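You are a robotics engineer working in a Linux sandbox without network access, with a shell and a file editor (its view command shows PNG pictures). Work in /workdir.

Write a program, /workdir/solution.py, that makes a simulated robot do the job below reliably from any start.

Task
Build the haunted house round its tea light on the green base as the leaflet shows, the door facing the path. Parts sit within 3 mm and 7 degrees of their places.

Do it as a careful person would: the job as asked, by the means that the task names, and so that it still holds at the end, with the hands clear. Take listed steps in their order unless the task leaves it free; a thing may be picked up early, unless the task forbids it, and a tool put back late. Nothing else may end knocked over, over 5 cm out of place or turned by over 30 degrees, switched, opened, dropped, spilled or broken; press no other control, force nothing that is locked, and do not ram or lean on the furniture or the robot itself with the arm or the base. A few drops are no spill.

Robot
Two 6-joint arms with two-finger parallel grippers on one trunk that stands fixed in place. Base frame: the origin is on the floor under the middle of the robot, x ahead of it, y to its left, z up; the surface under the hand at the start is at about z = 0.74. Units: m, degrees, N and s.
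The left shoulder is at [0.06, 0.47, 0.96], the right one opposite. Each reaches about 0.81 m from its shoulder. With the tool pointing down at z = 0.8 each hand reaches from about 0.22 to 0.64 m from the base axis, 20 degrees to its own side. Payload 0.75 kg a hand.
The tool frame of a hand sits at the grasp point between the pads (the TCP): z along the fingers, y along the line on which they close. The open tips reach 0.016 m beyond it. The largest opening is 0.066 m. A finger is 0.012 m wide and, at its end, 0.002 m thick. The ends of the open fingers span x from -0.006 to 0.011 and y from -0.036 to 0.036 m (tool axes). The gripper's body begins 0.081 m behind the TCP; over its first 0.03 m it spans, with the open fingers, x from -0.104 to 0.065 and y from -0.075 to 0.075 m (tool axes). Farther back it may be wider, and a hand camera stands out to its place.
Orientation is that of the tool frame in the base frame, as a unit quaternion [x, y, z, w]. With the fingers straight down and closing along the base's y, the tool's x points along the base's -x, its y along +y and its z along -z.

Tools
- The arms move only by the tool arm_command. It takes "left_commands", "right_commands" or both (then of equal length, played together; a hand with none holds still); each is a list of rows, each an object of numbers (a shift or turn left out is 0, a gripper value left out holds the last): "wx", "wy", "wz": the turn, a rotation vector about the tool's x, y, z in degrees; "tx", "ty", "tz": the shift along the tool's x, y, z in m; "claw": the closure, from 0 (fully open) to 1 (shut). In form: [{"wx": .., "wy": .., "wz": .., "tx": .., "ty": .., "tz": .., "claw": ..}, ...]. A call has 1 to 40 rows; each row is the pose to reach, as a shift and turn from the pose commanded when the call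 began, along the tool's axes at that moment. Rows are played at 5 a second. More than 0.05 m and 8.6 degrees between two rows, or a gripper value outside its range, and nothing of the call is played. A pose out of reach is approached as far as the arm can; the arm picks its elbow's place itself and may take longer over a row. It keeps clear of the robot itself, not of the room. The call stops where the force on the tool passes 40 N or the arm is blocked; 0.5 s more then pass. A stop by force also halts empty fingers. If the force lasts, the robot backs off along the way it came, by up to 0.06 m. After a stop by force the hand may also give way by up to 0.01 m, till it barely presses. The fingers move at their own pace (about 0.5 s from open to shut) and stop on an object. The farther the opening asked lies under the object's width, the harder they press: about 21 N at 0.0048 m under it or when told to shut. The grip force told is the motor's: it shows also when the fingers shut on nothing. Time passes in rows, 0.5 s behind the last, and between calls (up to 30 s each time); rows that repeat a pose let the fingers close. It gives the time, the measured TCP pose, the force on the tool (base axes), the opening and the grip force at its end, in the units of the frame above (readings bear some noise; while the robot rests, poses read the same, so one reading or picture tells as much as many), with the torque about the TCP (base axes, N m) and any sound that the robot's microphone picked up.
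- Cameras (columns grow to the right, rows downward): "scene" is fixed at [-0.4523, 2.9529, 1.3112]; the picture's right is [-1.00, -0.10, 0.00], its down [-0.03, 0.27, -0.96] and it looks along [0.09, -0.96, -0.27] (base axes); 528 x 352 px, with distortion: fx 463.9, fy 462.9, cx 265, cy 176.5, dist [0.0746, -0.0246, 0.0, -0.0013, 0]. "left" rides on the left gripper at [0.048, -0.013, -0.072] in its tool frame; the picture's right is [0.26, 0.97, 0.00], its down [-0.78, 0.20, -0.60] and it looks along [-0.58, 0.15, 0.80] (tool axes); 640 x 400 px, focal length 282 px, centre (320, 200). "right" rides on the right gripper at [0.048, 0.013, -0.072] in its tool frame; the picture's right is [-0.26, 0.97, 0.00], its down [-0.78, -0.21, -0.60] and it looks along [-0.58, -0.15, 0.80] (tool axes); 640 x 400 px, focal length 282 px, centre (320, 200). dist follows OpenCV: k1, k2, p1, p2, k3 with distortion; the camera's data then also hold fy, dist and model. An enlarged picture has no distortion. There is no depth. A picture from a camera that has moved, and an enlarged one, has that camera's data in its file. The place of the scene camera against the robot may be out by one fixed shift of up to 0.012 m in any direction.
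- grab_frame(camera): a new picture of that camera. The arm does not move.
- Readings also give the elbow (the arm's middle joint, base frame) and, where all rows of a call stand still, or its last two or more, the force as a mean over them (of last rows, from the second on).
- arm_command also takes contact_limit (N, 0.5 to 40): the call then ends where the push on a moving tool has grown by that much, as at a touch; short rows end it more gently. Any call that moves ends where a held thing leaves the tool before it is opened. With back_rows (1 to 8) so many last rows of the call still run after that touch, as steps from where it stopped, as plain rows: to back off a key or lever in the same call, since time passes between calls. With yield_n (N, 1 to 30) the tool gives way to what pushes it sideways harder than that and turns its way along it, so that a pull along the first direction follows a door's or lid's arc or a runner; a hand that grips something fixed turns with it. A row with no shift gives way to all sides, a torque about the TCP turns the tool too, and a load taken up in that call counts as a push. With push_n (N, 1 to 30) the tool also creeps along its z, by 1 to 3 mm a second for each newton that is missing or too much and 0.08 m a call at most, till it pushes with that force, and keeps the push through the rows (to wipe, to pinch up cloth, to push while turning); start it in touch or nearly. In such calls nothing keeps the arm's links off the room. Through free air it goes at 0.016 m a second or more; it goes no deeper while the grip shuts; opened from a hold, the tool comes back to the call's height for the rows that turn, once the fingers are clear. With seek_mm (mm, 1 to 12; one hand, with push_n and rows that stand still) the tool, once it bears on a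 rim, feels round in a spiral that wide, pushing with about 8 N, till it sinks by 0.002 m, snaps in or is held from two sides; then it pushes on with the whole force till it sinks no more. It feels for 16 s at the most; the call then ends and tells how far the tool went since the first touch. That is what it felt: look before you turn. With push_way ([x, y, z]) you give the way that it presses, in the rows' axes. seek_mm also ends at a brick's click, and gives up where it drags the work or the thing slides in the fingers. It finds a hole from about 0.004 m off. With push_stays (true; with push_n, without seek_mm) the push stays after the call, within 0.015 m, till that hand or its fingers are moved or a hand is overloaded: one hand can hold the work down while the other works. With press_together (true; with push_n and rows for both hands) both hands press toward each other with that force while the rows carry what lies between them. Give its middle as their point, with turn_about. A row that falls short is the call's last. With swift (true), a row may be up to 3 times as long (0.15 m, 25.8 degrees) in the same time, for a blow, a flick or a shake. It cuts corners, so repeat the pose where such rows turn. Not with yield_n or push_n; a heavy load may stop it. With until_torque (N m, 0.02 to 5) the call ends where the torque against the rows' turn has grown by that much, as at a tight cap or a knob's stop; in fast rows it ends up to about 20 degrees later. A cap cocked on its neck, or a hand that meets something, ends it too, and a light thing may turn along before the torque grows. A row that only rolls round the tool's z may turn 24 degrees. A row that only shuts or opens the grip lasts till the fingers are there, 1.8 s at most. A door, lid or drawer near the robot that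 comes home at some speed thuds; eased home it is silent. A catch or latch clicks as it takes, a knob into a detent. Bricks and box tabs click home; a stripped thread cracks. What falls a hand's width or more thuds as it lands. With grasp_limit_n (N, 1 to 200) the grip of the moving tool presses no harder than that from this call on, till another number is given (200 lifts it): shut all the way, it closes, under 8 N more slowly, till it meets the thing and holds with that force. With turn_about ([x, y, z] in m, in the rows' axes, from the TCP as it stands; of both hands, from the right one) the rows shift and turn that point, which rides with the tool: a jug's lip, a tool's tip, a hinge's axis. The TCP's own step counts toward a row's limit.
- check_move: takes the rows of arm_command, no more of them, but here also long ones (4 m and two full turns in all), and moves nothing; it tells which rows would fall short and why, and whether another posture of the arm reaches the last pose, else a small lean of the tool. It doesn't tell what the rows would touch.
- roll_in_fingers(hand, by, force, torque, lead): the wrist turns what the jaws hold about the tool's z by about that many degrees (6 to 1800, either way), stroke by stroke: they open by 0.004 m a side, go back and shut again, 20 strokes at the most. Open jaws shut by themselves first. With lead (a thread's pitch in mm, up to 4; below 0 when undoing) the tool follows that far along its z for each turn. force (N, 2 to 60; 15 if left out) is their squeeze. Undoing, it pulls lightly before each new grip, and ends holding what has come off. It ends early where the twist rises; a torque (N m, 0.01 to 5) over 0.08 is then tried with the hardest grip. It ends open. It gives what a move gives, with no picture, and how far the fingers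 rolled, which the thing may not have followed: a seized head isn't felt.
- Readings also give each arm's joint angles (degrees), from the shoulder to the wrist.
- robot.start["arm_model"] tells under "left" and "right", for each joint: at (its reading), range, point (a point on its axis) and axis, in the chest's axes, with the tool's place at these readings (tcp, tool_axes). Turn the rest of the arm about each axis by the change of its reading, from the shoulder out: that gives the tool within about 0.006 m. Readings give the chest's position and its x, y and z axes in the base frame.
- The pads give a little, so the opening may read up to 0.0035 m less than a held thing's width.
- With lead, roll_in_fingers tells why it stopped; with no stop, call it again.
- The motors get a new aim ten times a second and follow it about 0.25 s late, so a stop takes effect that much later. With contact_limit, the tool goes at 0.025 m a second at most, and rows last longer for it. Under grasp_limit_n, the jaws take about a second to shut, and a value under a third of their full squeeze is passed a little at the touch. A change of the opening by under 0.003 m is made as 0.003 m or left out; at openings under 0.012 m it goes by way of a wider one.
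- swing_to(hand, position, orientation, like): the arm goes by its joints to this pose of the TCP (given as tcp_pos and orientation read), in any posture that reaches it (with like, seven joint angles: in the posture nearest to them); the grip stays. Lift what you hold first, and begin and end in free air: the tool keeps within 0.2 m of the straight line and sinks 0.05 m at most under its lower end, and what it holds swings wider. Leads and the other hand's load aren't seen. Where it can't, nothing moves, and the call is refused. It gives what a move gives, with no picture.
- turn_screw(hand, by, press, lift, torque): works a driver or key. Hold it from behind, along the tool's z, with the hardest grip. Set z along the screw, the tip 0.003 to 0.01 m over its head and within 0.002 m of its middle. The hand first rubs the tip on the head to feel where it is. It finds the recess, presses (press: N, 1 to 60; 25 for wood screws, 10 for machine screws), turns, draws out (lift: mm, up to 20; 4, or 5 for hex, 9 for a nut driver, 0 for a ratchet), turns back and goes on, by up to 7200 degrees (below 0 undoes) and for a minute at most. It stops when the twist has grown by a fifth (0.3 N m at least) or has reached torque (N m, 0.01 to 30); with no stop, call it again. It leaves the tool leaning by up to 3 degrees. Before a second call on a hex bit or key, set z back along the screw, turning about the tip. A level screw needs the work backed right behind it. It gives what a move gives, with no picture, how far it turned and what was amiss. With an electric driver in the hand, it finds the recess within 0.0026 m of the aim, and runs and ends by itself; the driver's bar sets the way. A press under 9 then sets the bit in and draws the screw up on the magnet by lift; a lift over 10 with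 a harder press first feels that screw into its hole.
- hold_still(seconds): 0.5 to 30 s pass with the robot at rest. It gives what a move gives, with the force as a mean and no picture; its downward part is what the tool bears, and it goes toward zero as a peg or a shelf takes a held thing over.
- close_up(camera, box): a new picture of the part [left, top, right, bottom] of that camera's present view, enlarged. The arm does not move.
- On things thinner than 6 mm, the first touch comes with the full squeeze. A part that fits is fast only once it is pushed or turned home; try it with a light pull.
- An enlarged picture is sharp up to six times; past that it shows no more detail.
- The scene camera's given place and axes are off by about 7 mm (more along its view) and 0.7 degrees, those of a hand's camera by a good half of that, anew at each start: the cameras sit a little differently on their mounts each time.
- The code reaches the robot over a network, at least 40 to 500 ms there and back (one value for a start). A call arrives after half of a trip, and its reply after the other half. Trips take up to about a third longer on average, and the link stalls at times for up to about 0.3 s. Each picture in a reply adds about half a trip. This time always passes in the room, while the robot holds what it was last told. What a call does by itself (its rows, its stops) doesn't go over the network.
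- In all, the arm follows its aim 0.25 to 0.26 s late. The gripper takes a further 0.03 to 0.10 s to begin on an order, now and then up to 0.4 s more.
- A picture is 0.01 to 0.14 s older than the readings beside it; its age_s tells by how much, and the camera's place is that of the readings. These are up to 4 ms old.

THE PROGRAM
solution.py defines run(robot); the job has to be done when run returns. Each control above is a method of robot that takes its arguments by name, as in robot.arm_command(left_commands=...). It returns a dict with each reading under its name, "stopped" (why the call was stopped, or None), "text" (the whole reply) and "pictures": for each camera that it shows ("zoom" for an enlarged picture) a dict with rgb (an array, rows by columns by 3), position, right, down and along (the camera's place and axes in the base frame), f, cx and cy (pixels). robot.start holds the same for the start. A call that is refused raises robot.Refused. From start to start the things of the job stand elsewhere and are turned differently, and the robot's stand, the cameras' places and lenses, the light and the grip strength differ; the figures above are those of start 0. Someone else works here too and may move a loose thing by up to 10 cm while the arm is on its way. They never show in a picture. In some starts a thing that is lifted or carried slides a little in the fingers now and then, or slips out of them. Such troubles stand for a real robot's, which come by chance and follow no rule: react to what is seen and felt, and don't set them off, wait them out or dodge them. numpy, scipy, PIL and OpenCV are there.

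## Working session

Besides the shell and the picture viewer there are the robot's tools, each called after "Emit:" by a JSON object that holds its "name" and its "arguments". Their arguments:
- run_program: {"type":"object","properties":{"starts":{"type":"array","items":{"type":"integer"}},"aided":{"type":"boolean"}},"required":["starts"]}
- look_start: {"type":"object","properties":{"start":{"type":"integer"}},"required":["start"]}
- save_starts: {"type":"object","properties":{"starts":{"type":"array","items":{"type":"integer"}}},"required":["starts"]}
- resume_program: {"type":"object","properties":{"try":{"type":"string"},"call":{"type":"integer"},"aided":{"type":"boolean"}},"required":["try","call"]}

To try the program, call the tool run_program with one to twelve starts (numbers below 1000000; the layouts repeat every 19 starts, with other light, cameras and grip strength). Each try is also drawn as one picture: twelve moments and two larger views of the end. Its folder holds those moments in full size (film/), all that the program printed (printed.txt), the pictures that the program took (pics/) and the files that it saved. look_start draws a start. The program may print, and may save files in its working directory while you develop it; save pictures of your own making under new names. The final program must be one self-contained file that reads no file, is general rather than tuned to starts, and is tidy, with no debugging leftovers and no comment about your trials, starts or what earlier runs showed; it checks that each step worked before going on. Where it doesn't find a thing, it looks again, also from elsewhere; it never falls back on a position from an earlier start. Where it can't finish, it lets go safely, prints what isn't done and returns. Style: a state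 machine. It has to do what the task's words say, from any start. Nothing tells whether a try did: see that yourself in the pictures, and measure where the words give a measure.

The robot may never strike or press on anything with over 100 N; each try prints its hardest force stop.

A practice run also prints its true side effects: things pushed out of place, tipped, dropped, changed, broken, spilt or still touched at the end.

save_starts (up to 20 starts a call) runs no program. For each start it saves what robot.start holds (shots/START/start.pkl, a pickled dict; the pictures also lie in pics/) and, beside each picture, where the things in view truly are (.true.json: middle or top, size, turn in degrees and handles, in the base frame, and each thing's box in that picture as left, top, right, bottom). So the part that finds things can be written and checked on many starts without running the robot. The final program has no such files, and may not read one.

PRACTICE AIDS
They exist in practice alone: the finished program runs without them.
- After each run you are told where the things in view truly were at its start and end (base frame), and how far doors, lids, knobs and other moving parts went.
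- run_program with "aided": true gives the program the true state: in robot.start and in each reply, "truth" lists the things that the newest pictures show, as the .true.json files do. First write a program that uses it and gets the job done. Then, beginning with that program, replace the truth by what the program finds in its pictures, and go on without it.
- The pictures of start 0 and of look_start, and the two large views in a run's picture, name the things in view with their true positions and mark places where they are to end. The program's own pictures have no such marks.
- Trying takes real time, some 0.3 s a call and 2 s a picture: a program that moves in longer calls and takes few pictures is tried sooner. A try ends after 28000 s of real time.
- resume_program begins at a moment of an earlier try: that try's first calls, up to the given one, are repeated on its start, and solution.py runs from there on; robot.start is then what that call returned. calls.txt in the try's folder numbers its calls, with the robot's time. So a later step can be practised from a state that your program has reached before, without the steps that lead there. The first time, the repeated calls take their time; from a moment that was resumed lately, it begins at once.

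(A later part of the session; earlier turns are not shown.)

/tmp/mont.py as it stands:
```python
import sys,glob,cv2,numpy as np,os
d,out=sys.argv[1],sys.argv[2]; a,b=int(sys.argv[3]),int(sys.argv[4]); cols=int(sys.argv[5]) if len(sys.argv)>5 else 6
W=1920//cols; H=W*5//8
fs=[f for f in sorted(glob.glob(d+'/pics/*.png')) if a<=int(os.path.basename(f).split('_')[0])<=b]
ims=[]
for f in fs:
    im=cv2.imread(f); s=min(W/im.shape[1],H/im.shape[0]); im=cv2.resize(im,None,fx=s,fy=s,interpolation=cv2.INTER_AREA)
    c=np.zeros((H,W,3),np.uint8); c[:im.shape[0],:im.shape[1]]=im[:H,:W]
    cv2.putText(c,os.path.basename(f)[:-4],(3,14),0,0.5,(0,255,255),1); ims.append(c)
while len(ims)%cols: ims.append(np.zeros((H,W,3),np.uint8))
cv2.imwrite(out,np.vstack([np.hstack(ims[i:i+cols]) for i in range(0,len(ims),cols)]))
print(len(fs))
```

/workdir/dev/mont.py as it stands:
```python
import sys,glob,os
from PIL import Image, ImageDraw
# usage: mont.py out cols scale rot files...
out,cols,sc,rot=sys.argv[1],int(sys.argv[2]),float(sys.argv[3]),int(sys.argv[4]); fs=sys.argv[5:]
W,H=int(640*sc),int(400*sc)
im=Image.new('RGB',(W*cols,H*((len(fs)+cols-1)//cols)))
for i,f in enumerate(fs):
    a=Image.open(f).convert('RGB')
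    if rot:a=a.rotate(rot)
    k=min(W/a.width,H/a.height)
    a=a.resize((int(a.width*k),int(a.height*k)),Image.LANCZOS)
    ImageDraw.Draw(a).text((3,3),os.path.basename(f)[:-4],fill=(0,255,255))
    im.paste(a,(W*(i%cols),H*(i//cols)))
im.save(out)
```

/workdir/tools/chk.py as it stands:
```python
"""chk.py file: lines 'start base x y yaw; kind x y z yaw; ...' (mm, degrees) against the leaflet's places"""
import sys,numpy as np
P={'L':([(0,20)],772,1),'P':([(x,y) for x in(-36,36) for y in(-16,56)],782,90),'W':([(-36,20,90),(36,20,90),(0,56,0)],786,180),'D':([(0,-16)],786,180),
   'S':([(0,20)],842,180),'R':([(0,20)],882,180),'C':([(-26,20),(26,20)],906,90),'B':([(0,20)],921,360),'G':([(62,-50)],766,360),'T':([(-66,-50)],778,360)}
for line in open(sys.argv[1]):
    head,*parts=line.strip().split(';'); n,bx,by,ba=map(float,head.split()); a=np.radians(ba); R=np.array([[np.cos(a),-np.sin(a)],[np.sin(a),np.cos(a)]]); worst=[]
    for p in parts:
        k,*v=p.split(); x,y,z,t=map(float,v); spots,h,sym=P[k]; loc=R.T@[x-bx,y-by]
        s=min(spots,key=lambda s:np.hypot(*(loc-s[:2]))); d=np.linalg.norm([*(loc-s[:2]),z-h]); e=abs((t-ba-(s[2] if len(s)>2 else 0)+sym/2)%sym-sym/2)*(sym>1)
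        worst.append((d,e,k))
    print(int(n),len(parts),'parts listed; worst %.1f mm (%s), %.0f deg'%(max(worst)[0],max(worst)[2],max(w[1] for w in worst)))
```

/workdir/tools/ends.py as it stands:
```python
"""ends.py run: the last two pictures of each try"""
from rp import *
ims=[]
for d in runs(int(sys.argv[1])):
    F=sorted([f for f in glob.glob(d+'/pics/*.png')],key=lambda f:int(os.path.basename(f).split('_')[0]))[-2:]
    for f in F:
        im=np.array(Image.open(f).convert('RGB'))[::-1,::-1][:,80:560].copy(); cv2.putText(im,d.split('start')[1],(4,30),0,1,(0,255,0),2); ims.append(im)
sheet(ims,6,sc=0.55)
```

Emit:
{"name": "run_program", "arguments": {"starts": [199,194,203,204,205,206,207,208,209,210,211,212]}}

```text
start 199: the program ran to its end; ended at 415 s after 135 calls; force stops 0; side effects: none; picture: runs/042_start199/film.png
truly, at the start (base frame, m): graveyard base middle [0.306, 0.062, 0.749], turned -9.0 degrees; window wall middle [0.393, 0.256, 0.776], turned -73.0 degrees; window wall middle [0.362, 0.247, 0.776], turned -73.0 degrees; window wall middle [0.332, 0.238, 0.776], turned -73.0 degrees; door wall middle [0.301, 0.228, 0.776], turned -73.0 degrees; grooved corner post middle [0.348, -0.129, 0.782], turned -74.0 degrees; grooved corner post middle [0.36, -0.171, 0.782], turned -74.0 degrees; grooved corner post middle [0.372, -0.213, 0.782], turned -74.0 degrees; grooved corner post middle [0.384, -0.256, 0.782], turned -74.0 degrees; upper storey middle [0.536, 0.28, 0.768], turned -168.0 degrees; slate roof middle [0.476, 0.389, 0.758], turned 2.0 degrees; chimney middle [0.445, 0.025, 0.756], turned -144.0 degrees; chimney middle [0.309, -0.072, 0.756], turned 13.0 degrees; roof bat middle [0.322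, -0.247, 0.775], turned -74.0 degrees; gravestone middle [0.239, -0.172, 0.766], turned -74.0 degrees; dead tree middle [0.298, -0.165, 0.778], turned -74.0 degrees
truly, at the end (base frame, m): graveyard base middle [0.306, 0.062, 0.749], turned -9.0 degrees; window wall middle [0.393, 0.256, 0.776], turned -73.0 degrees; window wall middle [0.362, 0.247, 0.776], turned -73.0 degrees; window wall middle [0.332, 0.238, 0.776], turned -73.0 degrees; door wall middle [0.301, 0.228, 0.776], turned -73.0 degrees; grooved corner post middle [0.348, -0.129, 0.782], turned -74.0 degrees; grooved corner post middle [0.36, -0.171, 0.782], turned -74.0 degrees; grooved corner post middle [0.372, -0.213, 0.782], turned -74.0 degrees; grooved corner post middle [0.384, -0.256, 0.782], turned -74.0 degrees; upper storey middle [0.536, 0.28, 0.768], turned -168.0 degrees; slate roof middle [0.476, 0.389, 0.758], turned 2.0 degrees; chimney middle [0.445, 0.025, 0.756], turned -144.0 degrees; chimney middle [0.309, -0.072, 0.756], turned 13.0 degrees; roof bat middle [0.322, -0.247, 0.775], turned -74.0 degrees; gravestone middle [0.239, -0.172, 0.766], turned -74.0 degrees; dead tree middle [0.298, -0.165, 0.778], turned -74.0 degrees
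Not done: tea light, post, post, post, post, window wall, window wall, window wall, door wall, upper storey, roof, chimney, chimney, bat, tree, gravestone.

start 194: the program ran to its end; ended at 962 s after 521 calls; force stops 0; side effects: none; picture: runs/042_start194/film.png
truly, at the start (base frame, m): graveyard base middle [0.53, 0.162, 0.749], turned -5.0 degrees; battery tea light middle [0.345, 0.138, 0.758], turned -157.0 degrees; window wall middle [0.494, 0.328, 0.776], turned -98.0 degrees; window wall middle [0.462, 0.333, 0.776], turned -98.0 degrees; window wall middle [0.43, 0.338, 0.776], turned -98.0 degrees; door wall middle [0.399, 0.343, 0.776], turned -98.0 degrees; grooved corner post middle [0.479, -0.036, 0.782], turned -65.0 degrees; grooved corner post middle [0.498, -0.076, 0.782], turned -65.0 degrees; grooved corner post middle [0.517, -0.116, 0.782], turned -65.0 degrees; grooved corner post middle [0.535, -0.156, 0.782], turned -65.0 degrees; upper storey middle [0.641, 0.451, 0.768], turned 108.0 degrees; slate roof middle [0.333, 0.444, 0.758], turned 9.0 degrees; chimney middle [0.401, -0.219, 0.747], turned 102.0 degrees; chimney middle [0.63, 0.054, 0.756], turned 72.0 degrees; roof bat middle [0.472, -0.157, 0.775], turned -65.0 degrees; gravestone middle [0.379, -0.095, 0.766], turned -65.0 degrees
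truly, at the end (base frame, m): graveyard base middle [0.369, 0.138, 0.749], turned -92.0 degrees; window wall middle [0.388, 0.101, 0.786], turned -3.0 degrees; door wall middle [0.353, 0.138, 0.786], turned -92.0 degrees; grooved corner post middle [0.354, 0.174, 0.782], turned 88.0 degrees; grooved corner post middle [0.352, 0.102, 0.782], turned -2.0 degrees; grooved corner post middle [0.424, 0.099, 0.782], turned -93.0 degrees; upper storey middle [0.389, 0.136, 0.842], turned 88.0 degrees; slate roof middle [0.389, 0.136, 0.882], turned 88.0 degrees; chimney middle [0.403, -0.218, 0.747], turned 106.0 degrees; chimney middle [0.39, 0.161, 0.906], turned -2.0 degrees; roof bat middle [0.466, -0.157, 0.775], turned -65.0 degrees; gravestone middle [0.374, -0.094, 0.766], turned -66.0 degrees; dead tree middle [0.431, -0.079, 0.778], turned -66.0 degrees; earring box middle [0.387, -0.375, 0.748], turned -84.0 degrees; wall holder middle [0.443, 0.336, 0.747], turned -98.0 degrees; candle tin middle [0.492, -0.375, 0.748], turned -100.0 degrees
Setback: the chimney was not gripped well
Setback: the chimney was not gripped well
Not done: chimney, bat, tree, gravestone.

start 203: the program ran to its end; ended at 1212 s after 661 calls; force stops 0; side effects: none; picture: runs/042_start203/film.png
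truly, at the start (base frame, m): graveyard base middle [0.395, 0.171, 0.749], turned -17.0 degrees; battery tea light middle [0.347, 0.525, 0.758], turned -79.0 degrees; window wall middle [0.365, 0.395, 0.776], turned -64.0 degrees; window wall middle [0.337, 0.381, 0.776], turned -64.0 degrees; window wall middle [0.308, 0.367, 0.776], turned -64.0 degrees; door wall middle [0.279, 0.352, 0.776], turned -64.0 degrees; grooved corner post middle [0.495, -0.011, 0.782], turned -94.0 degrees; grooved corner post middle [0.492, -0.055, 0.782], turned -94.0 degrees; grooved corner post middle [0.489, -0.099, 0.782], turned -94.0 degrees; grooved corner post middle [0.486, -0.143, 0.782], turned -94.0 degrees; upper storey middle [0.505, 0.361, 0.768], turned -80.0 degrees; slate roof middle [0.476, 0.507, 0.758], turned 69.0 degrees; chimney middle [0.55, -0.176, 0.756], turned -33.0 degrees; chimney middle [0.305, -0.108, 0.756], turned 155.0 degrees; roof bat middle [0.43, -0.113, 0.775], turned -94.0 degrees; gravestone middle [0.378, -0.015, 0.766], turned -94.0 degrees
truly, at the end (base frame, m): graveyard base middle [0.336, 0.125, 0.749], turned -91.0 degrees; window wall middle [0.355, 0.088, 0.786], turned -1.0 degrees; door wall middle [0.32, 0.125, 0.786], turned -91.0 degrees; grooved corner post middle [0.393, 0.16, 0.782], turned -91.0 degrees; grooved corner post middle [0.319, 0.089, 0.782], turned -91.0 degrees; grooved corner post middle [0.391, 0.088, 0.782], turned -91.0 degrees; grooved corner post middle [0.321, 0.162, 0.782], turned -1.0 degrees; upper storey middle [0.356, 0.124, 0.842], turned 88.0 degrees; slate roof middle [0.356, 0.124, 0.882], turned -92.0 degrees; chimney middle [0.355, 0.098, 0.906], turned 89.0 degrees; chimney middle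 [0.357, 0.15, 0.906], turned 178.0 degrees; roof bat middle [0.356, 0.125, 0.921], turned -92.0 degrees; gravestone middle [0.285, 0.064, 0.766], turned -91.0 degrees; dead tree middle [0.288, 0.192, 0.778], turned -91.0 degrees; wall holder middle [0.322, 0.373, 0.747], turned -63.0 degrees; earring box middle [0.337, -0.325, 0.748], turned -84.0 degrees
Setback: the post did not go in
Setback: the roof is not where it was
Setback: the gravestone did not go in
The house is built.

start 204: the program ran to its end; ended at 1234 s after 688 calls; force stops 0; side effects: none; picture: runs/042_start204/film.png
truly, at the start (base frame, m): graveyard base middle [0.537, -0.011, 0.749], turned -177.0 degrees; battery tea light middle [0.281, 0.37, 0.758], turned -71.0 degrees; window wall middle [0.476, 0.257, 0.776], turned -80.0 degrees; window wall middle [0.444, 0.251, 0.776], turned -80.0 degrees; window wall middle [0.413, 0.246, 0.776], turned -80.0 degrees; door wall middle [0.381, 0.24, 0.776], turned -80.0 degrees; grooved corner post middle [0.38, -0.093, 0.782], turned -99.0 degrees; grooved corner post middle [0.373, -0.136, 0.782], turned -99.0 degrees; grooved corner post middle [0.366, -0.179, 0.782], turned -99.0 degrees; grooved corner post middle [0.359, -0.223, 0.782], turned -99.0 degrees; upper storey middle [0.573, 0.193, 0.768], turned 82.0 degrees; slate roof middle [0.374, 0.098, 0.758], turned 3.0 degrees; chimney middle [0.361, 0.012, 0.756], turned -113.0 degrees; chimney middle [0.398, -0.001, 0.756], turned 1.0 degrees; roof bat middle [0.306, -0.188, 0.775], turned -99.0 degrees; gravestone middle [0.264, -0.085, 0.766], turned -99.0 degrees
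truly, at the end (base frame, m): graveyard base middle [0.388, 0.065, 0.749], turned -104.0 degrees; window wall middle [0.399, 0.025, 0.786], turned 167.0 degrees; window wall middle [0.416, 0.095, 0.786], turned -14.0 degrees; grooved corner post middle [0.451, 0.087, 0.782], turned -104.0 degrees; grooved corner post middle [0.381, 0.104, 0.782], turned 168.0 degrees; grooved corner post middle [0.364, 0.033, 0.782], turned 76.0 degrees; upper storey middle [0.407, 0.06, 0.842], turned 77.0 degrees; slate roof middle [0.407, 0.061, 0.882], turned 77.0 degrees; chimney middle [0.413, 0.087, 0.906], turned 77.0 degrees; chimney middle [0.401, 0.036, 0.906], turned -13.0 degrees; roof bat middle [0.407, 0.061, 0.921], turned -103.0 degrees; gravestone middle [0.325, 0.016, 0.766], turned -104.0 degrees; dead tree middle [0.355, 0.141, 0.778], turned -104.0 degrees; earring box middle [0.337, -0.475, 0.748], turned -84.0 degrees; wall holder middle [0.425, 0.25, 0.747], turned -79.0 degrees; candle tin middle [0.442, -0.475, 0.748], turned -100.0 degrees
The house is built.

start 205: the program ran to its end; ended at 1171 s after 666 calls; force stops 0; side effects: none; picture: runs/042_start205/film.png
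truly, at the start (base frame, m): graveyard base middle [0.392, 0.081, 0.749], turned -175.0 degrees; battery tea light middle [0.359, 0.414, 0.758], turned -58.0 degrees; window wall middle [0.397, 0.275, 0.776], turned -78.0 degrees; window wall middle [0.366, 0.269, 0.776], turned -78.0 degrees; window wall middle [0.335, 0.262, 0.776], turned -78.0 degrees; door wall middle [0.303, 0.256, 0.776], turned -78.0 degrees; grooved corner post middle [0.38, -0.086, 0.782], turned -86.0 degrees; grooved corner post middle [0.383, -0.13, 0.782], turned -86.0 degrees; grooved corner post middle [0.387, -0.174, 0.782], turned -86.0 degrees; grooved corner post middle [0.39, -0.218, 0.782], turned -86.0 degrees; upper storey middle [0.574, 0.215, 0.768], turned 14.0 degrees; slate roof middle [0.562, 0.366, 0.758], turned 69.0 degrees; chimney middle [0.469, -0.09, 0.756], turned 2.0 degrees; chimney middle [0.324, -0.351, 0.756], turned -10.0 degrees; roof bat middle [0.33, -0.197, 0.775], turned -86.0 degrees; gravestone middle [0.265, -0.106, 0.766], turned -86.0 degrees
truly, at the end (base frame, m): graveyard base middle [0.364, 0.061, 0.749], turned -161.0 degrees; window wall middle [0.404, 0.054, 0.786], turned 109.0 degrees; window wall middle [0.337, 0.031, 0.786], turned -71.0 degrees; window wall middle [0.382, 0.008, 0.786], turned -160.0 degrees; grooved corner post middle [0.393, 0.089, 0.782], turned 19.0 degrees; grooved corner post middle [0.416, 0.02, 0.782], turned -71.0 degrees; grooved corner post middle [0.324, 0.065, 0.782], turned -161.0 degrees; grooved corner post middle [0.348, -0.004, 0.782], turned -161.0 degrees; upper storey middle [0.37, 0.043, 0.842], turned 19.0 degrees; slate roof middle [0.37, 0.042, 0.882], turned 19.0 degrees; chimney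 middle [0.395, 0.051, 0.906], turned 19.0 degrees; chimney middle [0.346, 0.034, 0.906], turned -71.0 degrees; roof bat middle [0.37, 0.042, 0.921], turned -161.0 degrees; gravestone middle [0.289, 0.088, 0.766], turned -161.0 degrees; dead tree middle [0.41, 0.13, 0.778], turned -161.0 degrees; earring box middle [0.337, -0.475, 0.748], turned -84.0 degrees
Setback: the window wall does not sit well
Setback: the chimney did not go in
The house is built.

start 206: the program ran to its end; ended at 1476 s after 667 calls; force stops 0; side effects: house post on the floor; picture: runs/042_start206/film.png
truly, at the start (base frame, m): graveyard base middle [0.472, 0.153, 0.749], turned 104.0 degrees; battery tea light middle [0.379, 0.493, 0.758], turned -127.0 degrees; window wall middle [0.389, 0.335, 0.776], turned -86.0 degrees; window wall middle [0.357, 0.333, 0.776], turned -86.0 degrees; window wall middle [0.325, 0.331, 0.776], turned -86.0 degrees; door wall middle [0.293, 0.328, 0.776], turned -86.0 degrees; grooved corner post middle [0.481, -0.002, 0.782], turned -83.0 degrees; grooved corner post middle [0.486, -0.046, 0.782], turned -83.0 degrees; grooved corner post middle [0.492, -0.089, 0.782], turned -83.0 degrees; grooved corner post middle [0.498, -0.133, 0.782], turned -83.0 degrees; upper storey middle [0.63, 0.402, 0.768], turned 143.0 degrees; slate roof middle [0.473, 0.33, 0.758], turned -92.0 degrees; chimney middle [0.375, -0.217, 0.756], turned 37.0 degrees; chimney middle [0.607, 0.0, 0.756], turned -93.0 degrees; roof bat middle [0.437, -0.114, 0.775], turned -83.0 degrees; gravestone middle [0.367, -0.027, 0.766], turned -83.0 degrees
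truly, at the end (base frame, m): graveyard base middle [0.295, 0.087, 0.749], turned 44.0 degrees; battery tea light middle [0.218, 0.095, 0.772], turned -102.0 degrees; window wall middle [0.285, 0.116, 0.76], turned 110.0 degrees; window wall middle [0.356, 0.333, 0.776], turned -86.0 degrees; window wall middle [0.324, 0.331, 0.776], turned -86.0 degrees; door wall middle [0.292, 0.328, 0.776], turned -86.0 degrees; grooved corner post middle [0.068, -0.383, 0.008], turned 53.0 degrees; grooved corner post middle [0.233, 0.122, 0.792], turned -137.0 degrees; grooved corner post middle [0.276, 0.042, 0.792], turned -137.0 degrees; grooved corner post middle [0.354, 0.129, 0.762], turned -45.0 degrees; upper storey middle [0.63, 0.402, 0.768], turned 143.0 degrees; slate roof middle [0.473, 0.33, 0.758], turned -92.0 degrees; chimney middle [0.375, -0.217, 0.756], turned 37.0 degrees; chimney middle [0.607, 0.0, 0.756], turned -93.0 degrees; roof bat middle [0.46, -0.137, 0.775], turned -70.0 degrees; gravestone middle [0.372, -0.068, 0.766], turned -69.0 degrees
Setback: the tea light is not where it was
Setback: the window wall does not sit well
Setback: the post has shifted
Setback: the post has shifted
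Setback: the base is not where it was
Setback: the base is not where it was
Setback: the base is not where it was
Setback: the base is not where it was
Setback: the post does not sit well
Setback: the base is not where it was
Setback: the post has shifted
Setback: the post has shifted
Setback: the post has turned in the hand
Setback: the post did not go in
Setback: the post does not sit well
Setback: the post did not go in
Setback: stopped in row 8 (right hand): the held thing left the tool; the commanded pose is now the measured one
Setback: the post has shifted
Not done: post, post, post, post, window wall, window wall, window wall, door wall, upper storey, roof, chimney, chimney, bat, tree, gravestone.

start 207: the program ran to its end; ended at 1414 s after 773 calls; force stops 0; side effects: none; picture: runs/042_start207/film.png
truly, at the start (base frame, m): graveyard base middle [0.568, -0.012, 0.749], turned -180.0 degrees; battery tea light middle [0.356, -0.036, 0.758], turned 93.0 degrees; window wall middle [0.425, 0.215, 0.776], turned -112.0 degrees; window wall middle [0.396, 0.226, 0.776], turned -112.0 degrees; window wall middle [0.366, 0.238, 0.776], turned -112.0 degrees; door wall middle [0.336, 0.25, 0.776], turned -112.0 degrees; grooved corner post middle [0.5, -0.182, 0.782], turned -102.0 degrees; grooved corner post middle [0.491, -0.225, 0.782], turned -102.0 degrees; grooved corner post middle [0.482, -0.268, 0.782], turned -102.0 degrees; grooved corner post middle [0.473, -0.311, 0.782], turned -102.0 degrees; upper storey middle [0.604, 0.176, 0.768], turned 40.0 degrees; slate roof middle [0.537, 0.322, 0.758], turned -62.0 degrees; chimney middle [0.572, -0.328, 0.756], turned 176.0 degrees; chimney middle [0.7, -0.266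, 0.756], turned -27.0 degrees; roof bat middle [0.422, -0.274, 0.775], turned -102.0 degrees; gravestone middle [0.384, -0.169, 0.766], turned -102.0 degrees
truly, at the end (base frame, m): graveyard base middle [0.348, 0.002, 0.749], turned -92.0 degrees; window wall middle [0.37, 0.038, 0.786], turned -3.0 degrees; window wall middle [0.366, -0.034, 0.786], turned 178.0 degrees; door wall middle [0.332, 0.003, 0.786], turned -93.0 degrees; grooved corner post middle [0.334, 0.039, 0.782], turned 87.0 degrees; grooved corner post middle [0.402, -0.036, 0.782], turned 87.0 degrees; grooved corner post middle [0.33, -0.033, 0.782], turned -93.0 degrees; upper storey middle [0.369, 0.001, 0.842], turned 87.0 degrees; slate roof middle [0.369, 0.001, 0.882], turned -93.0 degrees; chimney middle [0.371, 0.028, 0.906], turned 177.0 degrees; chimney middle [0.368, -0.024, 0.906], turned -93.0 degrees; roof bat middle [0.369, 0.001, 0.921], turned -93.0 degrees; gravestone middle [0.295, -0.058, 0.766], turned -92.0 degrees; dead tree middle [0.301, 0.071, 0.778], turned -93.0 degrees; wall holder middle [0.376, 0.235, 0.747], turned -111.0 degrees; earring box middle [0.387, -0.525, 0.748], turned -84.0 degrees
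Setback: the post did not go in
Setback: stopped in row 5 (left hand): the held thing left the tool; the commanded pose is now the measured one
Setback: stopped in row 12 (left hand): the held thing left the tool; the commanded pose is now the measured one
The house is built.

start 208: the program ran to its end; ended at 1089 s after 632 calls; force stops 0; side effects: none; picture: runs/042_start208/film.png
truly, at the start (base frame, m): graveyard base middle [0.384, 0.027, 0.749], turned -87.0 degrees; window wall middle [0.375, 0.28, 0.776], turned -71.0 degrees; window wall middle [0.345, 0.27, 0.776], turned -71.0 degrees; window wall middle [0.315, 0.26, 0.776], turned -71.0 degrees; door wall middle [0.284, 0.25, 0.776], turned -71.0 degrees; grooved corner post middle [0.402, -0.151, 0.782], turned -103.0 degrees; grooved corner post middle [0.392, -0.193, 0.782], turned -103.0 degrees; grooved corner post middle [0.382, -0.236, 0.782], turned -103.0 degrees; grooved corner post middle [0.371, -0.279, 0.782], turned -103.0 degrees; upper storey middle [0.539, 0.335, 0.768], turned 40.0 degrees; slate roof middle [0.398, 0.403, 0.758], turned 54.0 degrees; chimney middle [0.513, -0.016, 0.756], turned -176.0 degrees; roof bat middle [0.321, -0.24, 0.775], turned -103.0 degrees; gravestone middle [0.287, -0.134, 0.766], turned -103.0 degrees; dead tree middle [0.341, -0.157, 0.778], turned -103.0 degrees; post holder middle [0.33, -0.201, 0.747], turned -103.0 degrees
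truly, at the end (base frame, m): graveyard base middle [0.347, 0.024, 0.749], turned -87.0 degrees; window wall middle [0.369, -0.012, 0.786], turned -177.0 degrees; door wall middle [0.331, 0.022, 0.786], turned -86.0 degrees; grooved corner post middle [0.329, 0.059, 0.782], turned 3.0 degrees; grooved corner post middle [0.333, -0.014, 0.782], turned -87.0 degrees; upper storey middle [0.368, 0.024, 0.842], turned -87.0 degrees; slate roof middle [0.368, 0.024, 0.882], turned 93.0 degrees; chimney middle [0.369, -0.002, 0.906], turned -88.0 degrees; chimney middle [0.366, 0.05, 0.906], turned -177.0 degrees; roof bat middle [0.368, 0.024, 0.921], turned -87.0 degrees; gravestone middle [0.3, -0.042, 0.766], turned -87.0 degrees; dead tree middle [0.293, 0.087, 0.778], turned -87.0 degrees; earring box middle [0.287, -0.475, 0.748], turned -84.0 degrees; wall holder middle [0.329, 0.265, 0.747], turned -71.0 degrees; candle tin middle [0.392, -0.475, 0.748], turned -100.0 degrees; post holder middle [0.328, -0.204, 0.747], turned -104.0 degrees
Setback: the window wall did not go in
The house is built.

start 209: the program ran to its end; ended at 1189 s after 677 calls; force stops 1, the hardest at 40 N; side effects: none; picture: runs/042_start209/film.png
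truly, at the start (base frame, m): graveyard base middle [0.544, -0.031, 0.749], turned -17.0 degrees; battery tea light middle [0.339, 0.034, 0.758], turned -8.0 degrees; window wall middle [0.452, 0.202, 0.776], turned -103.0 degrees; window wall middle [0.421, 0.209, 0.776], turned -103.0 degrees; window wall middle [0.39, 0.216, 0.776], turned -103.0 degrees; door wall middle [0.359, 0.223, 0.776], turned -103.0 degrees; grooved corner post middle [0.506, -0.182, 0.782], turned -90.0 degrees; grooved corner post middle [0.506, -0.226, 0.782], turned -90.0 degrees; grooved corner post middle [0.506, -0.27, 0.782], turned -90.0 degrees; grooved corner post middle [0.506, -0.314, 0.782], turned -90.0 degrees; upper storey middle [0.563, 0.179, 0.768], turned -67.0 degrees; slate roof middle [0.36, 0.329, 0.758], turned -146.0 degrees; chimney middle [0.636, -0.189, 0.756], turned -147.0 degrees; chimney middle [0.309, -0.324, 0.756], turned 71.0 degrees; roof bat middle [0.448, -0.288, 0.775], turned -90.0 degrees; gravestone middle [0.39, -0.192, 0.766], turned -90.0 degrees
truly, at the end (base frame, m): graveyard base middle [0.382, 0.004, 0.749], turned -2.0 degrees; battery tea light middle [0.383, 0.023, 0.772], turned -65.0 degrees; window wall middle [0.348, 0.026, 0.786], turned 88.0 degrees; door wall middle [0.382, -0.012, 0.786], turned -2.0 degrees; grooved corner post middle [0.418, -0.013, 0.782], turned -2.0 degrees; grooved corner post middle [0.348, 0.061, 0.782], turned -2.0 degrees; grooved corner post middle [0.346, -0.011, 0.782], turned -2.0 degrees; upper storey middle [0.384, 0.025, 0.842], turned -2.0 degrees; slate roof middle [0.384, 0.025, 0.882], turned -2.0 degrees; roof bat middle [0.384, 0.025, 0.921], turned -2.0 degrees; gravestone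 middle [0.443, -0.048, 0.766], turned -2.0 degrees; dead tree middle [0.315, -0.044, 0.778], turned -2.0 degrees; earring box middle [0.387, -0.525, 0.748], turned -84.0 degrees; post holder middle [0.443, -0.25, 0.747], turned -90.0 degrees; wall holder middle [0.403, 0.215, 0.747], turned -103.0 degrees
Setback: the base is not where it was
Setback: stopped in row 11 (left hand): the held thing left the tool; the commanded pose is now the measured one
Setback: stopped in row 1 (left hand): the force on the tool passed its limit at 40 N (the readings are from after the stop); the commanded pose is now the measured one
The house is built.

start 210: the program ran to its end; ended at 1355 s after 693 calls; force stops 0; side effects: none; picture: runs/042_start210/film.png
truly, at the start (base frame, m): graveyard base middle [0.49, 0.078, 0.749], turned -167.0 degrees; battery tea light middle [0.364, 0.418, 0.758], turned 179.0 degrees; window wall middle [0.43, 0.278, 0.776], turned -75.0 degrees; window wall middle [0.399, 0.269, 0.776], turned -75.0 degrees; window wall middle [0.368, 0.261, 0.776], turned -75.0 degrees; door wall middle [0.337, 0.253, 0.776], turned -75.0 degrees; grooved corner post middle [0.536, -0.076, 0.782], turned -78.0 degrees; grooved corner post middle [0.545, -0.119, 0.782], turned -78.0 degrees; grooved corner post middle [0.554, -0.162, 0.782], turned -78.0 degrees; grooved corner post middle [0.563, -0.205, 0.782], turned -78.0 degrees; upper storey middle [0.601, 0.258, 0.768], turned -171.0 degrees; slate roof middle [0.469, 0.378, 0.758], turned 20.0 degrees; chimney middle [0.291, -0.131, 0.756], turned -160.0 degrees; chimney middle [0.661, -0.087, 0.756], turned -118.0 degrees; roof bat middle [0.501, -0.192, 0.775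], turned -78.0 degrees; gravestone middle [0.424, -0.111, 0.766], turned -78.0 degrees
truly, at the end (base frame, m): graveyard base middle [0.379, 0.087, 0.749], turned -94.0 degrees; battery tea light middle [0.399, 0.085, 0.772], turned 136.0 degrees; window wall middle [0.401, 0.121, 0.786], turned -4.0 degrees; window wall middle [0.396, 0.049, 0.786], turned 176.0 degrees; door wall middle [0.363, 0.088, 0.786], turned -94.0 degrees; grooved corner post middle [0.432, 0.047, 0.782], turned -4.0 degrees; grooved corner post middle [0.361, 0.052, 0.782], turned -4.0 degrees; grooved corner post middle [0.365, 0.124, 0.782], turned -94.0 degrees; upper storey middle [0.4, 0.084, 0.842], turned 86.0 degrees; slate roof middle [0.4, 0.084, 0.882], turned -94.0 degrees; chimney middle [0.402, 0.11, 0.906], turned -93.0 degrees; chimney middle [0.398, 0.058, 0.906], turned -93.0 degrees; roof bat middle [0.4, 0.084, 0.921], turned -94.0 degrees; gravestone middle [0.325, 0.028, 0.766], turned -94.0 degrees; dead tree middle [0.333, 0.156, 0.778], turned -94.0 degrees; earring box middle [0.387, -0.425, 0.748], turned -84.0 degrees
Setback: the post did not go in
Setback: the roof is not where it was
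Setback: the bat did not go in
Setback: the gravestone did not go in
The house is built.

start 211: the program ran to its end; ended at 1064 s after 628 calls; force stops 0; side effects: none; picture: runs/042_start211/film.png
truly, at the start (base frame, m): graveyard base middle [0.463, 0.103, 0.749], turned -68.0 degrees; battery tea light middle [0.262, 0.412, 0.758], turned 38.0 degrees; window wall middle [0.321, 0.282, 0.776], turned -90.0 degrees; window wall middle [0.289, 0.282, 0.776], turned -90.0 degrees; grooved corner post middle [0.565, -0.07, 0.782], turned -99.0 degrees; grooved corner post middle [0.559, -0.113, 0.782], turned -99.0 degrees; grooved corner post middle [0.552, -0.157, 0.782], turned -99.0 degrees; grooved corner post middle [0.546, -0.2, 0.782], turned -99.0 degrees; upper storey middle [0.505, 0.329, 0.768], turned -10.0 degrees; slate roof middle [0.381, 0.406, 0.758], turned 154.0 degrees; chimney middle [0.471, -0.292, 0.756], turned 77.0 degrees; roof bat middle [0.492, -0.166, 0.775], turned -99.0 degrees; gravestone middle [0.449, -0.063, 0.766], turned -99.0 degrees; dead tree middle [0.505, -0.081, 0.778], turned -99.0 degrees; wall holder middle [0.273, 0.282, 0.747], turned -90.0 degrees; house leaflet middle [0.697, 0.165, 0.873], turned -90.0 degrees
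truly, at the end (base frame, m): graveyard base middle [0.323, 0.042, 0.749], turned -53.0 degrees; battery tea light middle [0.339, 0.054, 0.772], turned 119.0 degrees; window wall middle [0.361, 0.025, 0.786], turned 37.0 degrees; window wall middle [0.318, 0.082, 0.786], turned -143.0 degrees; door wall middle [0.311, 0.032, 0.786], turned 127.0 degrees; grooved corner post middle [0.332, 0.003, 0.782], turned -53.0 degrees; grooved corner post middle [0.347, 0.104, 0.782], turned -54.0 degrees; grooved corner post middle [0.289, 0.061, 0.782], turned -54.0 degrees; upper storey middle [0.34, 0.053, 0.842], turned -54.0 degrees; slate roof middle [0.34, 0.053, 0.882], turned 126.0 degrees; chimney middle [0.325, 0.073, 0.906], turned 36.0 degrees; chimney middle [0.356, 0.032, 0.906], turned 126.0 degrees; roof bat middle [0.34, 0.052, 0.921], turned -54.0 degrees; gravestone middle [0.32, -0.038, 0.766], turned -54.0 degrees; dead tree middle [0.244, 0.066, 0.778], turned -53.0 degrees; earring box middle [0.287, -0.425, 0.748], turned -84.0 degrees
The house is built.

start 212: the program ran to its end; ended at 1036 s after 620 calls; force stops 0; side effects: none; picture: runs/042_start212/film.png
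truly, at the start (base frame, m): graveyard base middle [0.329, 0.126, 0.749], turned 114.0 degrees; battery tea light middle [0.372, 0.426, 0.758], turned 29.0 degrees; window wall middle [0.385, 0.33, 0.776], turned -75.0 degrees; window wall middle [0.354, 0.322, 0.776], turned -75.0 degrees; window wall middle [0.323, 0.314, 0.776], turned -75.0 degrees; door wall middle [0.292, 0.305, 0.776], turned -75.0 degrees; grooved corner post middle [0.502, -0.065, 0.782], turned -95.0 degrees; grooved corner post middle [0.499, -0.109, 0.782], turned -95.0 degrees; grooved corner post middle [0.495, -0.153, 0.782], turned -95.0 degrees; grooved corner post middle [0.492, -0.196, 0.782], turned -95.0 degrees; upper storey middle [0.535, 0.275, 0.768], turned 171.0 degrees; slate roof middle [0.582, 0.422, 0.758], turned -11.0 degrees; chimney middle [0.496, 0.032, 0.756], turned -143.0 degrees; chimney middle [0.286, -0.175, 0.756], turned -170.0 degrees; roof bat middle [0.436, -0.166, 0.775], turned -95.0 degrees; gravestone middle [0.386, -0.067, 0.766], turned -95.0 degrees
truly, at the end (base frame, m): graveyard base middle [0.302, 0.083, 0.749], turned 100.0 degrees; battery tea light middle [0.283, 0.079, 0.772], turned 32.0 degrees; window wall middle [0.288, 0.044, 0.786], turned -171.0 degrees; window wall middle [0.276, 0.115, 0.786], turned -170.0 degrees; door wall middle [0.317, 0.085, 0.786], turned 99.0 degrees; grooved corner post middle [0.312, 0.121, 0.782], turned -81.0 degrees; grooved corner post middle [0.323, 0.049, 0.782], turned -80.0 degrees; grooved corner post middle [0.24, 0.109, 0.782], turned -81.0 degrees; grooved corner post middle [0.253, 0.038, 0.782], turned 99.0 degrees; upper storey middle [0.282, 0.079, 0.842], turned 100.0 degrees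; slate roof middle [0.282, 0.08, 0.882], turned -80.0 degrees; chimney middle [0.278, 0.105, 0.906], turned -80.0 degrees; chimney middle [0.287, 0.055, 0.906], turned 10.0 degrees; roof bat middle [0.282, 0.08, 0.921], turned 100.0 degrees; gravestone middle [0.341, 0.152, 0.766], turned 99.0 degrees; dead tree middle [0.362, 0.025, 0.778], turned 100.0 degrees
Setback: the post did not go in
The house is built.
```

```bash
cd /workdir/tools; export OMP_NUM_THREADS=1; cat > /tmp/e42.txt <<'E'
203 336 125 -91;W 355 88 786 -1;D 320 125 786 -91;P 393 160 782 -91;P 319 89 782 -91;P 391 88 782 -91;P 321 162 782 -1;S 356 124 842 88;R 356 124 882 -92;C 355 98 906 89;C 357 150 906 178;B 356 125 921 -92;G 285 64 766 -91;T 288 192 778 -91
204 388 65 -104;W 399 25 786 167;W 416 95 786 -14;P 451 87 782 -104;P 381 104 782 168;P 364 33 782 76;S 407 60 842 77;R 407 61 882 77;C 413 87 906 77;C 401 36 906 -13;B 407 61 921 -103;G 325 16 766 -104;T 355 141 778 -104
205 364 61 -161;W 404 54 786 109;W 337 31 786 -71;W 382 8 786 -160;P 393 89 782 19;P 416 20 782 -71;P 324 65 782 -161;P 348 -4 782 -161;S 370 43 842 19;R 370 42 882 19;C 395 51 906 19;C 346 34 906 -71;B 370 42 921 -161;G 289 88 766 -161;T 410 130 778 -161
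207 348 2 -92;W 370 38 786 -3;W 366 -34 786 178;D 332 3 786 -93;P 334 39 782 87;P 402 -36 782 87;P 330 -33 782 -93;S 369 1 842 87;R 369 1 882 -93;C 371 28 906 177;C 368 -24 906 -93;B 369 1 921 -93;G 295 -58 766 -92;T 301 71 778 -93
208 347 24 -87;W 369 -12 786 -177;D 331 22 786 -86;P 329 59 782 3;P 333 -14 782 -87;S 368 24 842 -87;R 368 24 882 93;C 369 -2 906 -88;C 366 50 906 -177;B 368 24 921 -87;G 300 -42 766 -87;T 293 87 778 -87
209 382 4 -2;L 383 23 772 -65;W 348 26 786 88;D 382 -12 786 -2;P 418 -13 782 -2;P 348 61 782 -2;P 346 -11 782 -2;S 384 25 842 -2;R 384 25 882 -2;B 384 25 921 -2;G 443 -48 766 -2;T 315 -44 778 -2
210 379 87 -94;L 399 85 772 136;W 401 121 786 -4;W 396 49 786 176;D 363 88 786 -94;P 432 47 782 -4;P 361 52 782 -4;P 365 124 782 -94;S 400 84 842 86;R 400 84 882 -94;C 402 110 906 -93;C 398 58 906 -93;B 400 84 921 -94;G 325 28 766 -94;T 333 156 778 -94
211 323 42 -53;L 339 54 772 119;W 361 25 786 37;W 318 82 786 -143;D 311 32 786 127;P 332 3 782 -53;P 347 104 782 -54;P 289 61 782 -54;S 340 53 842 -54;R 340 53 882 126;C 325 73 906 36;C 356 32 906 126;B 340 52 921 -54;G 320 -38 766 -54;T 244 66 778 -53
212 302 83 100;L 283 79 772 32;W 288 44 786 -171;W 276 115 786 -170;D 317 85 786 99;P 312 121 782 -81;P 323 49 782 -80;P 240 109 782 -81;P 253 38 782 99;S 282 79 842 100;R 282 80 882 -80;C 278 105 906 -80;C 287 55 906 10;B 282 80 921 100;G 341 152 766 99;T 362 25 778 100
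E
python chk.py /tmp/e42.txt < /tmp/e42.txt; python ends.py 42; cd ..; python /tmp/mont.py runs/042_start199 pics/m199.png 60 300 8
```

```text
203 13 parts listed; worst 0.9 mm (T), 1 deg
204 12 parts listed; worst 1.8 mm (C), 2 deg
205 14 parts listed; worst 1.2 mm (P), 1 deg
207 13 parts listed; worst 2.2 mm (C), 1 deg
208 11 parts listed; worst 1.5 mm (G), 1 deg
209 11 parts listed; worst 1.6 mm (S), 0 deg
210 14 parts listed; worst 2.0 mm (C), 1 deg
211 14 parts listed; worst 2.5 mm (C), 1 deg
212 15 parts listed; worst 1.8 mm (T), 1 deg
47
```

View /workdir/pics/a.png

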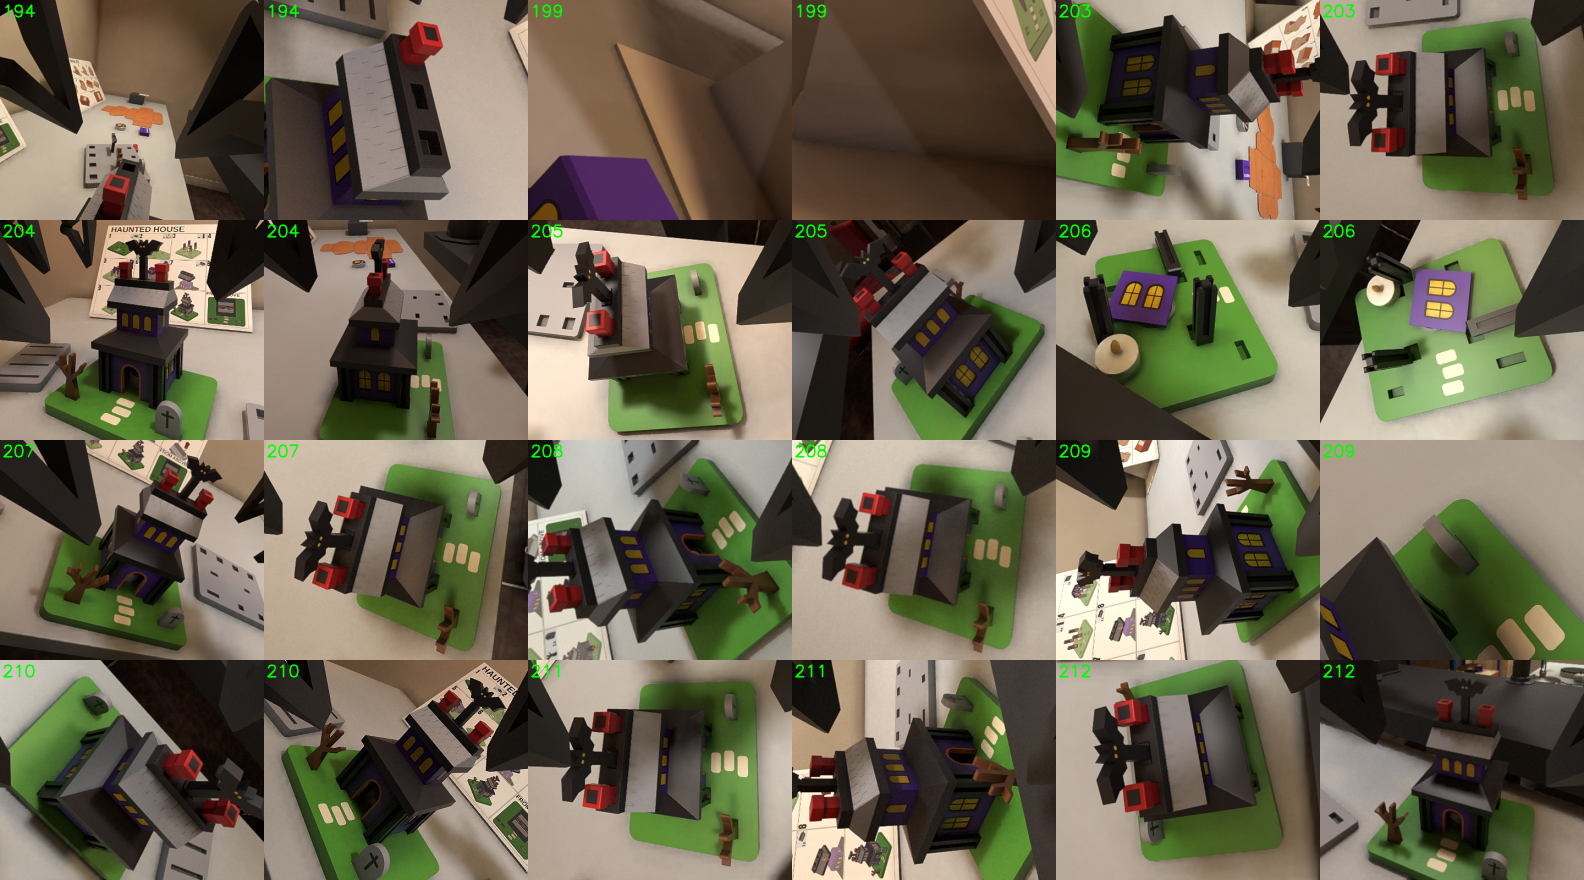

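View /workdir/pics/m199.png

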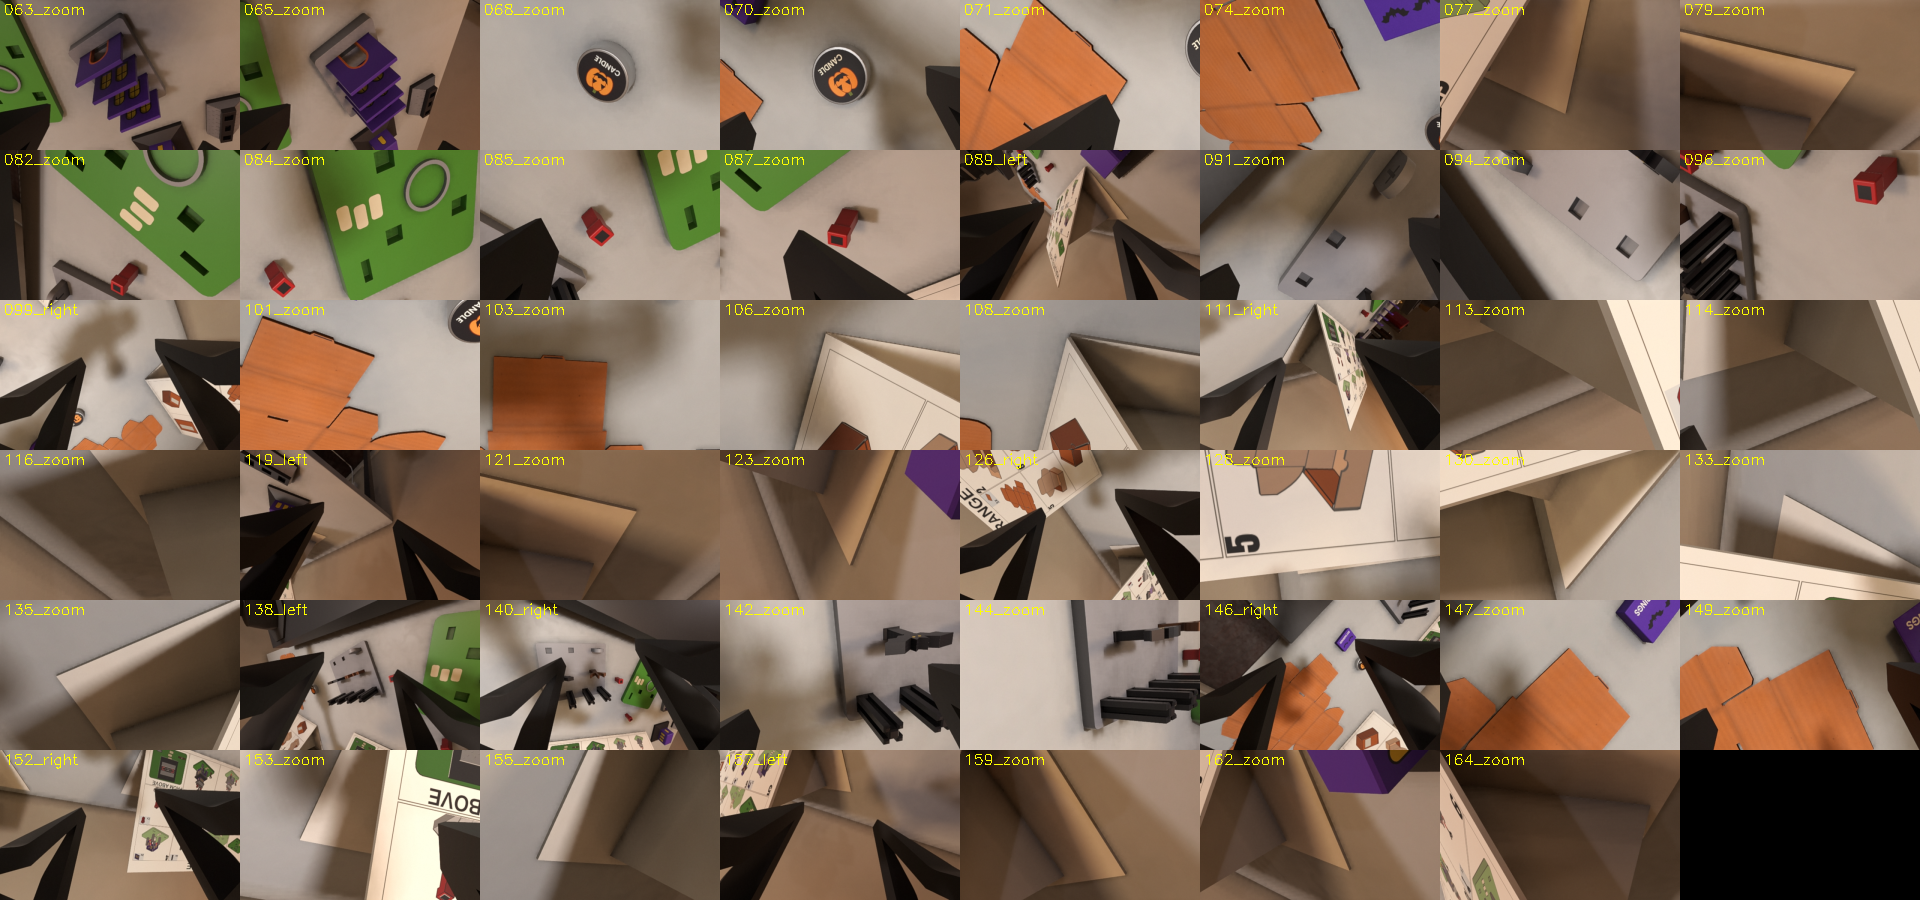

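```bash
cd /workdir; ls runs/042_start206/pics/*.png | xargs -n1 basename | sort -n | sed 's/.png//' | tr '\n' ' ' | cut -c1-1500; python /tmp/mont.py runs/042_start206 pics/m206.png 200 400 8
```

```text
000_left 000_right 000_scene 005_left 007_left 010_left 012_left 015_left 017_right 020_right 022_right 025_right 027_right 030_zoom 035_zoom 038_zoom 041_zoom 044_zoom 049_zoom 052_zoom 054_zoom 057_zoom 060_zoom 064_zoom 067_zoom 069_zoom 072_zoom 076_left 094_left 098_zoom 100_zoom 101_left 102_right 103_zoom 105_zoom 118_left 119_zoom 133_left 134_zoom 137_zoom 156_left 157_zoom 172_left 173_zoom 175_left 187_left 188_zoom 204_left 205_zoom 208_zoom 228_left 229_zoom 247_left 248_zoom 251_zoom 265_right 266_zoom 281_right 282_zoom 286_zoom 296_left 297_zoom 313_left 314_zoom 318_left 319_zoom 321_zoom 324_zoom 326_zoom 328_zoom 329_zoom 331_zoom 334_zoom 335_zoom 336_zoom 337_zoom 339_zoom 341_zoom 343_zoom 344_zoom 347_zoom 348_zoom 349_zoom 351_zoom 354_zoom 356_zoom 359_zoom 372_left 373_zoom 375_left 376_zoom 378_left 379_zoom 381_right 383_zoom 385_zoom 386_right 387_zoom 390_zoom 395_left 396_zoom 398_left 399_zoom 401_left 402_zoom 404_right 406_zoom 408_zoom 411_zoom 413_zoom 415_right 416_zoom 418_zoom 419_zoom 420_zoom 421_right 422_zoom 424_zoom 426_left 427_zoom 429_left 430_zoom 432_left 433_zoom 435_right 438_zoom 440_zoom 441_left 442_zoom 444_left 445_zoom 447_left 448_zoom 450_right 452_zoom 454_zoom 455_zoom 457_zoom 458_left 459_zoom 461_left 462_zoom 465_left 466_zoom 484_left 485_zoom 487_zoom 489_zoom 490_zoom 491_zoom 492_zoom 495_zoom 496_left 497_right 498_zoom 500_zoom 501_zoom 503_zoom 504_zoom 505_zoom 507_zoom 508_zoom 509_zoom 512_zoom 513_zo
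56
```

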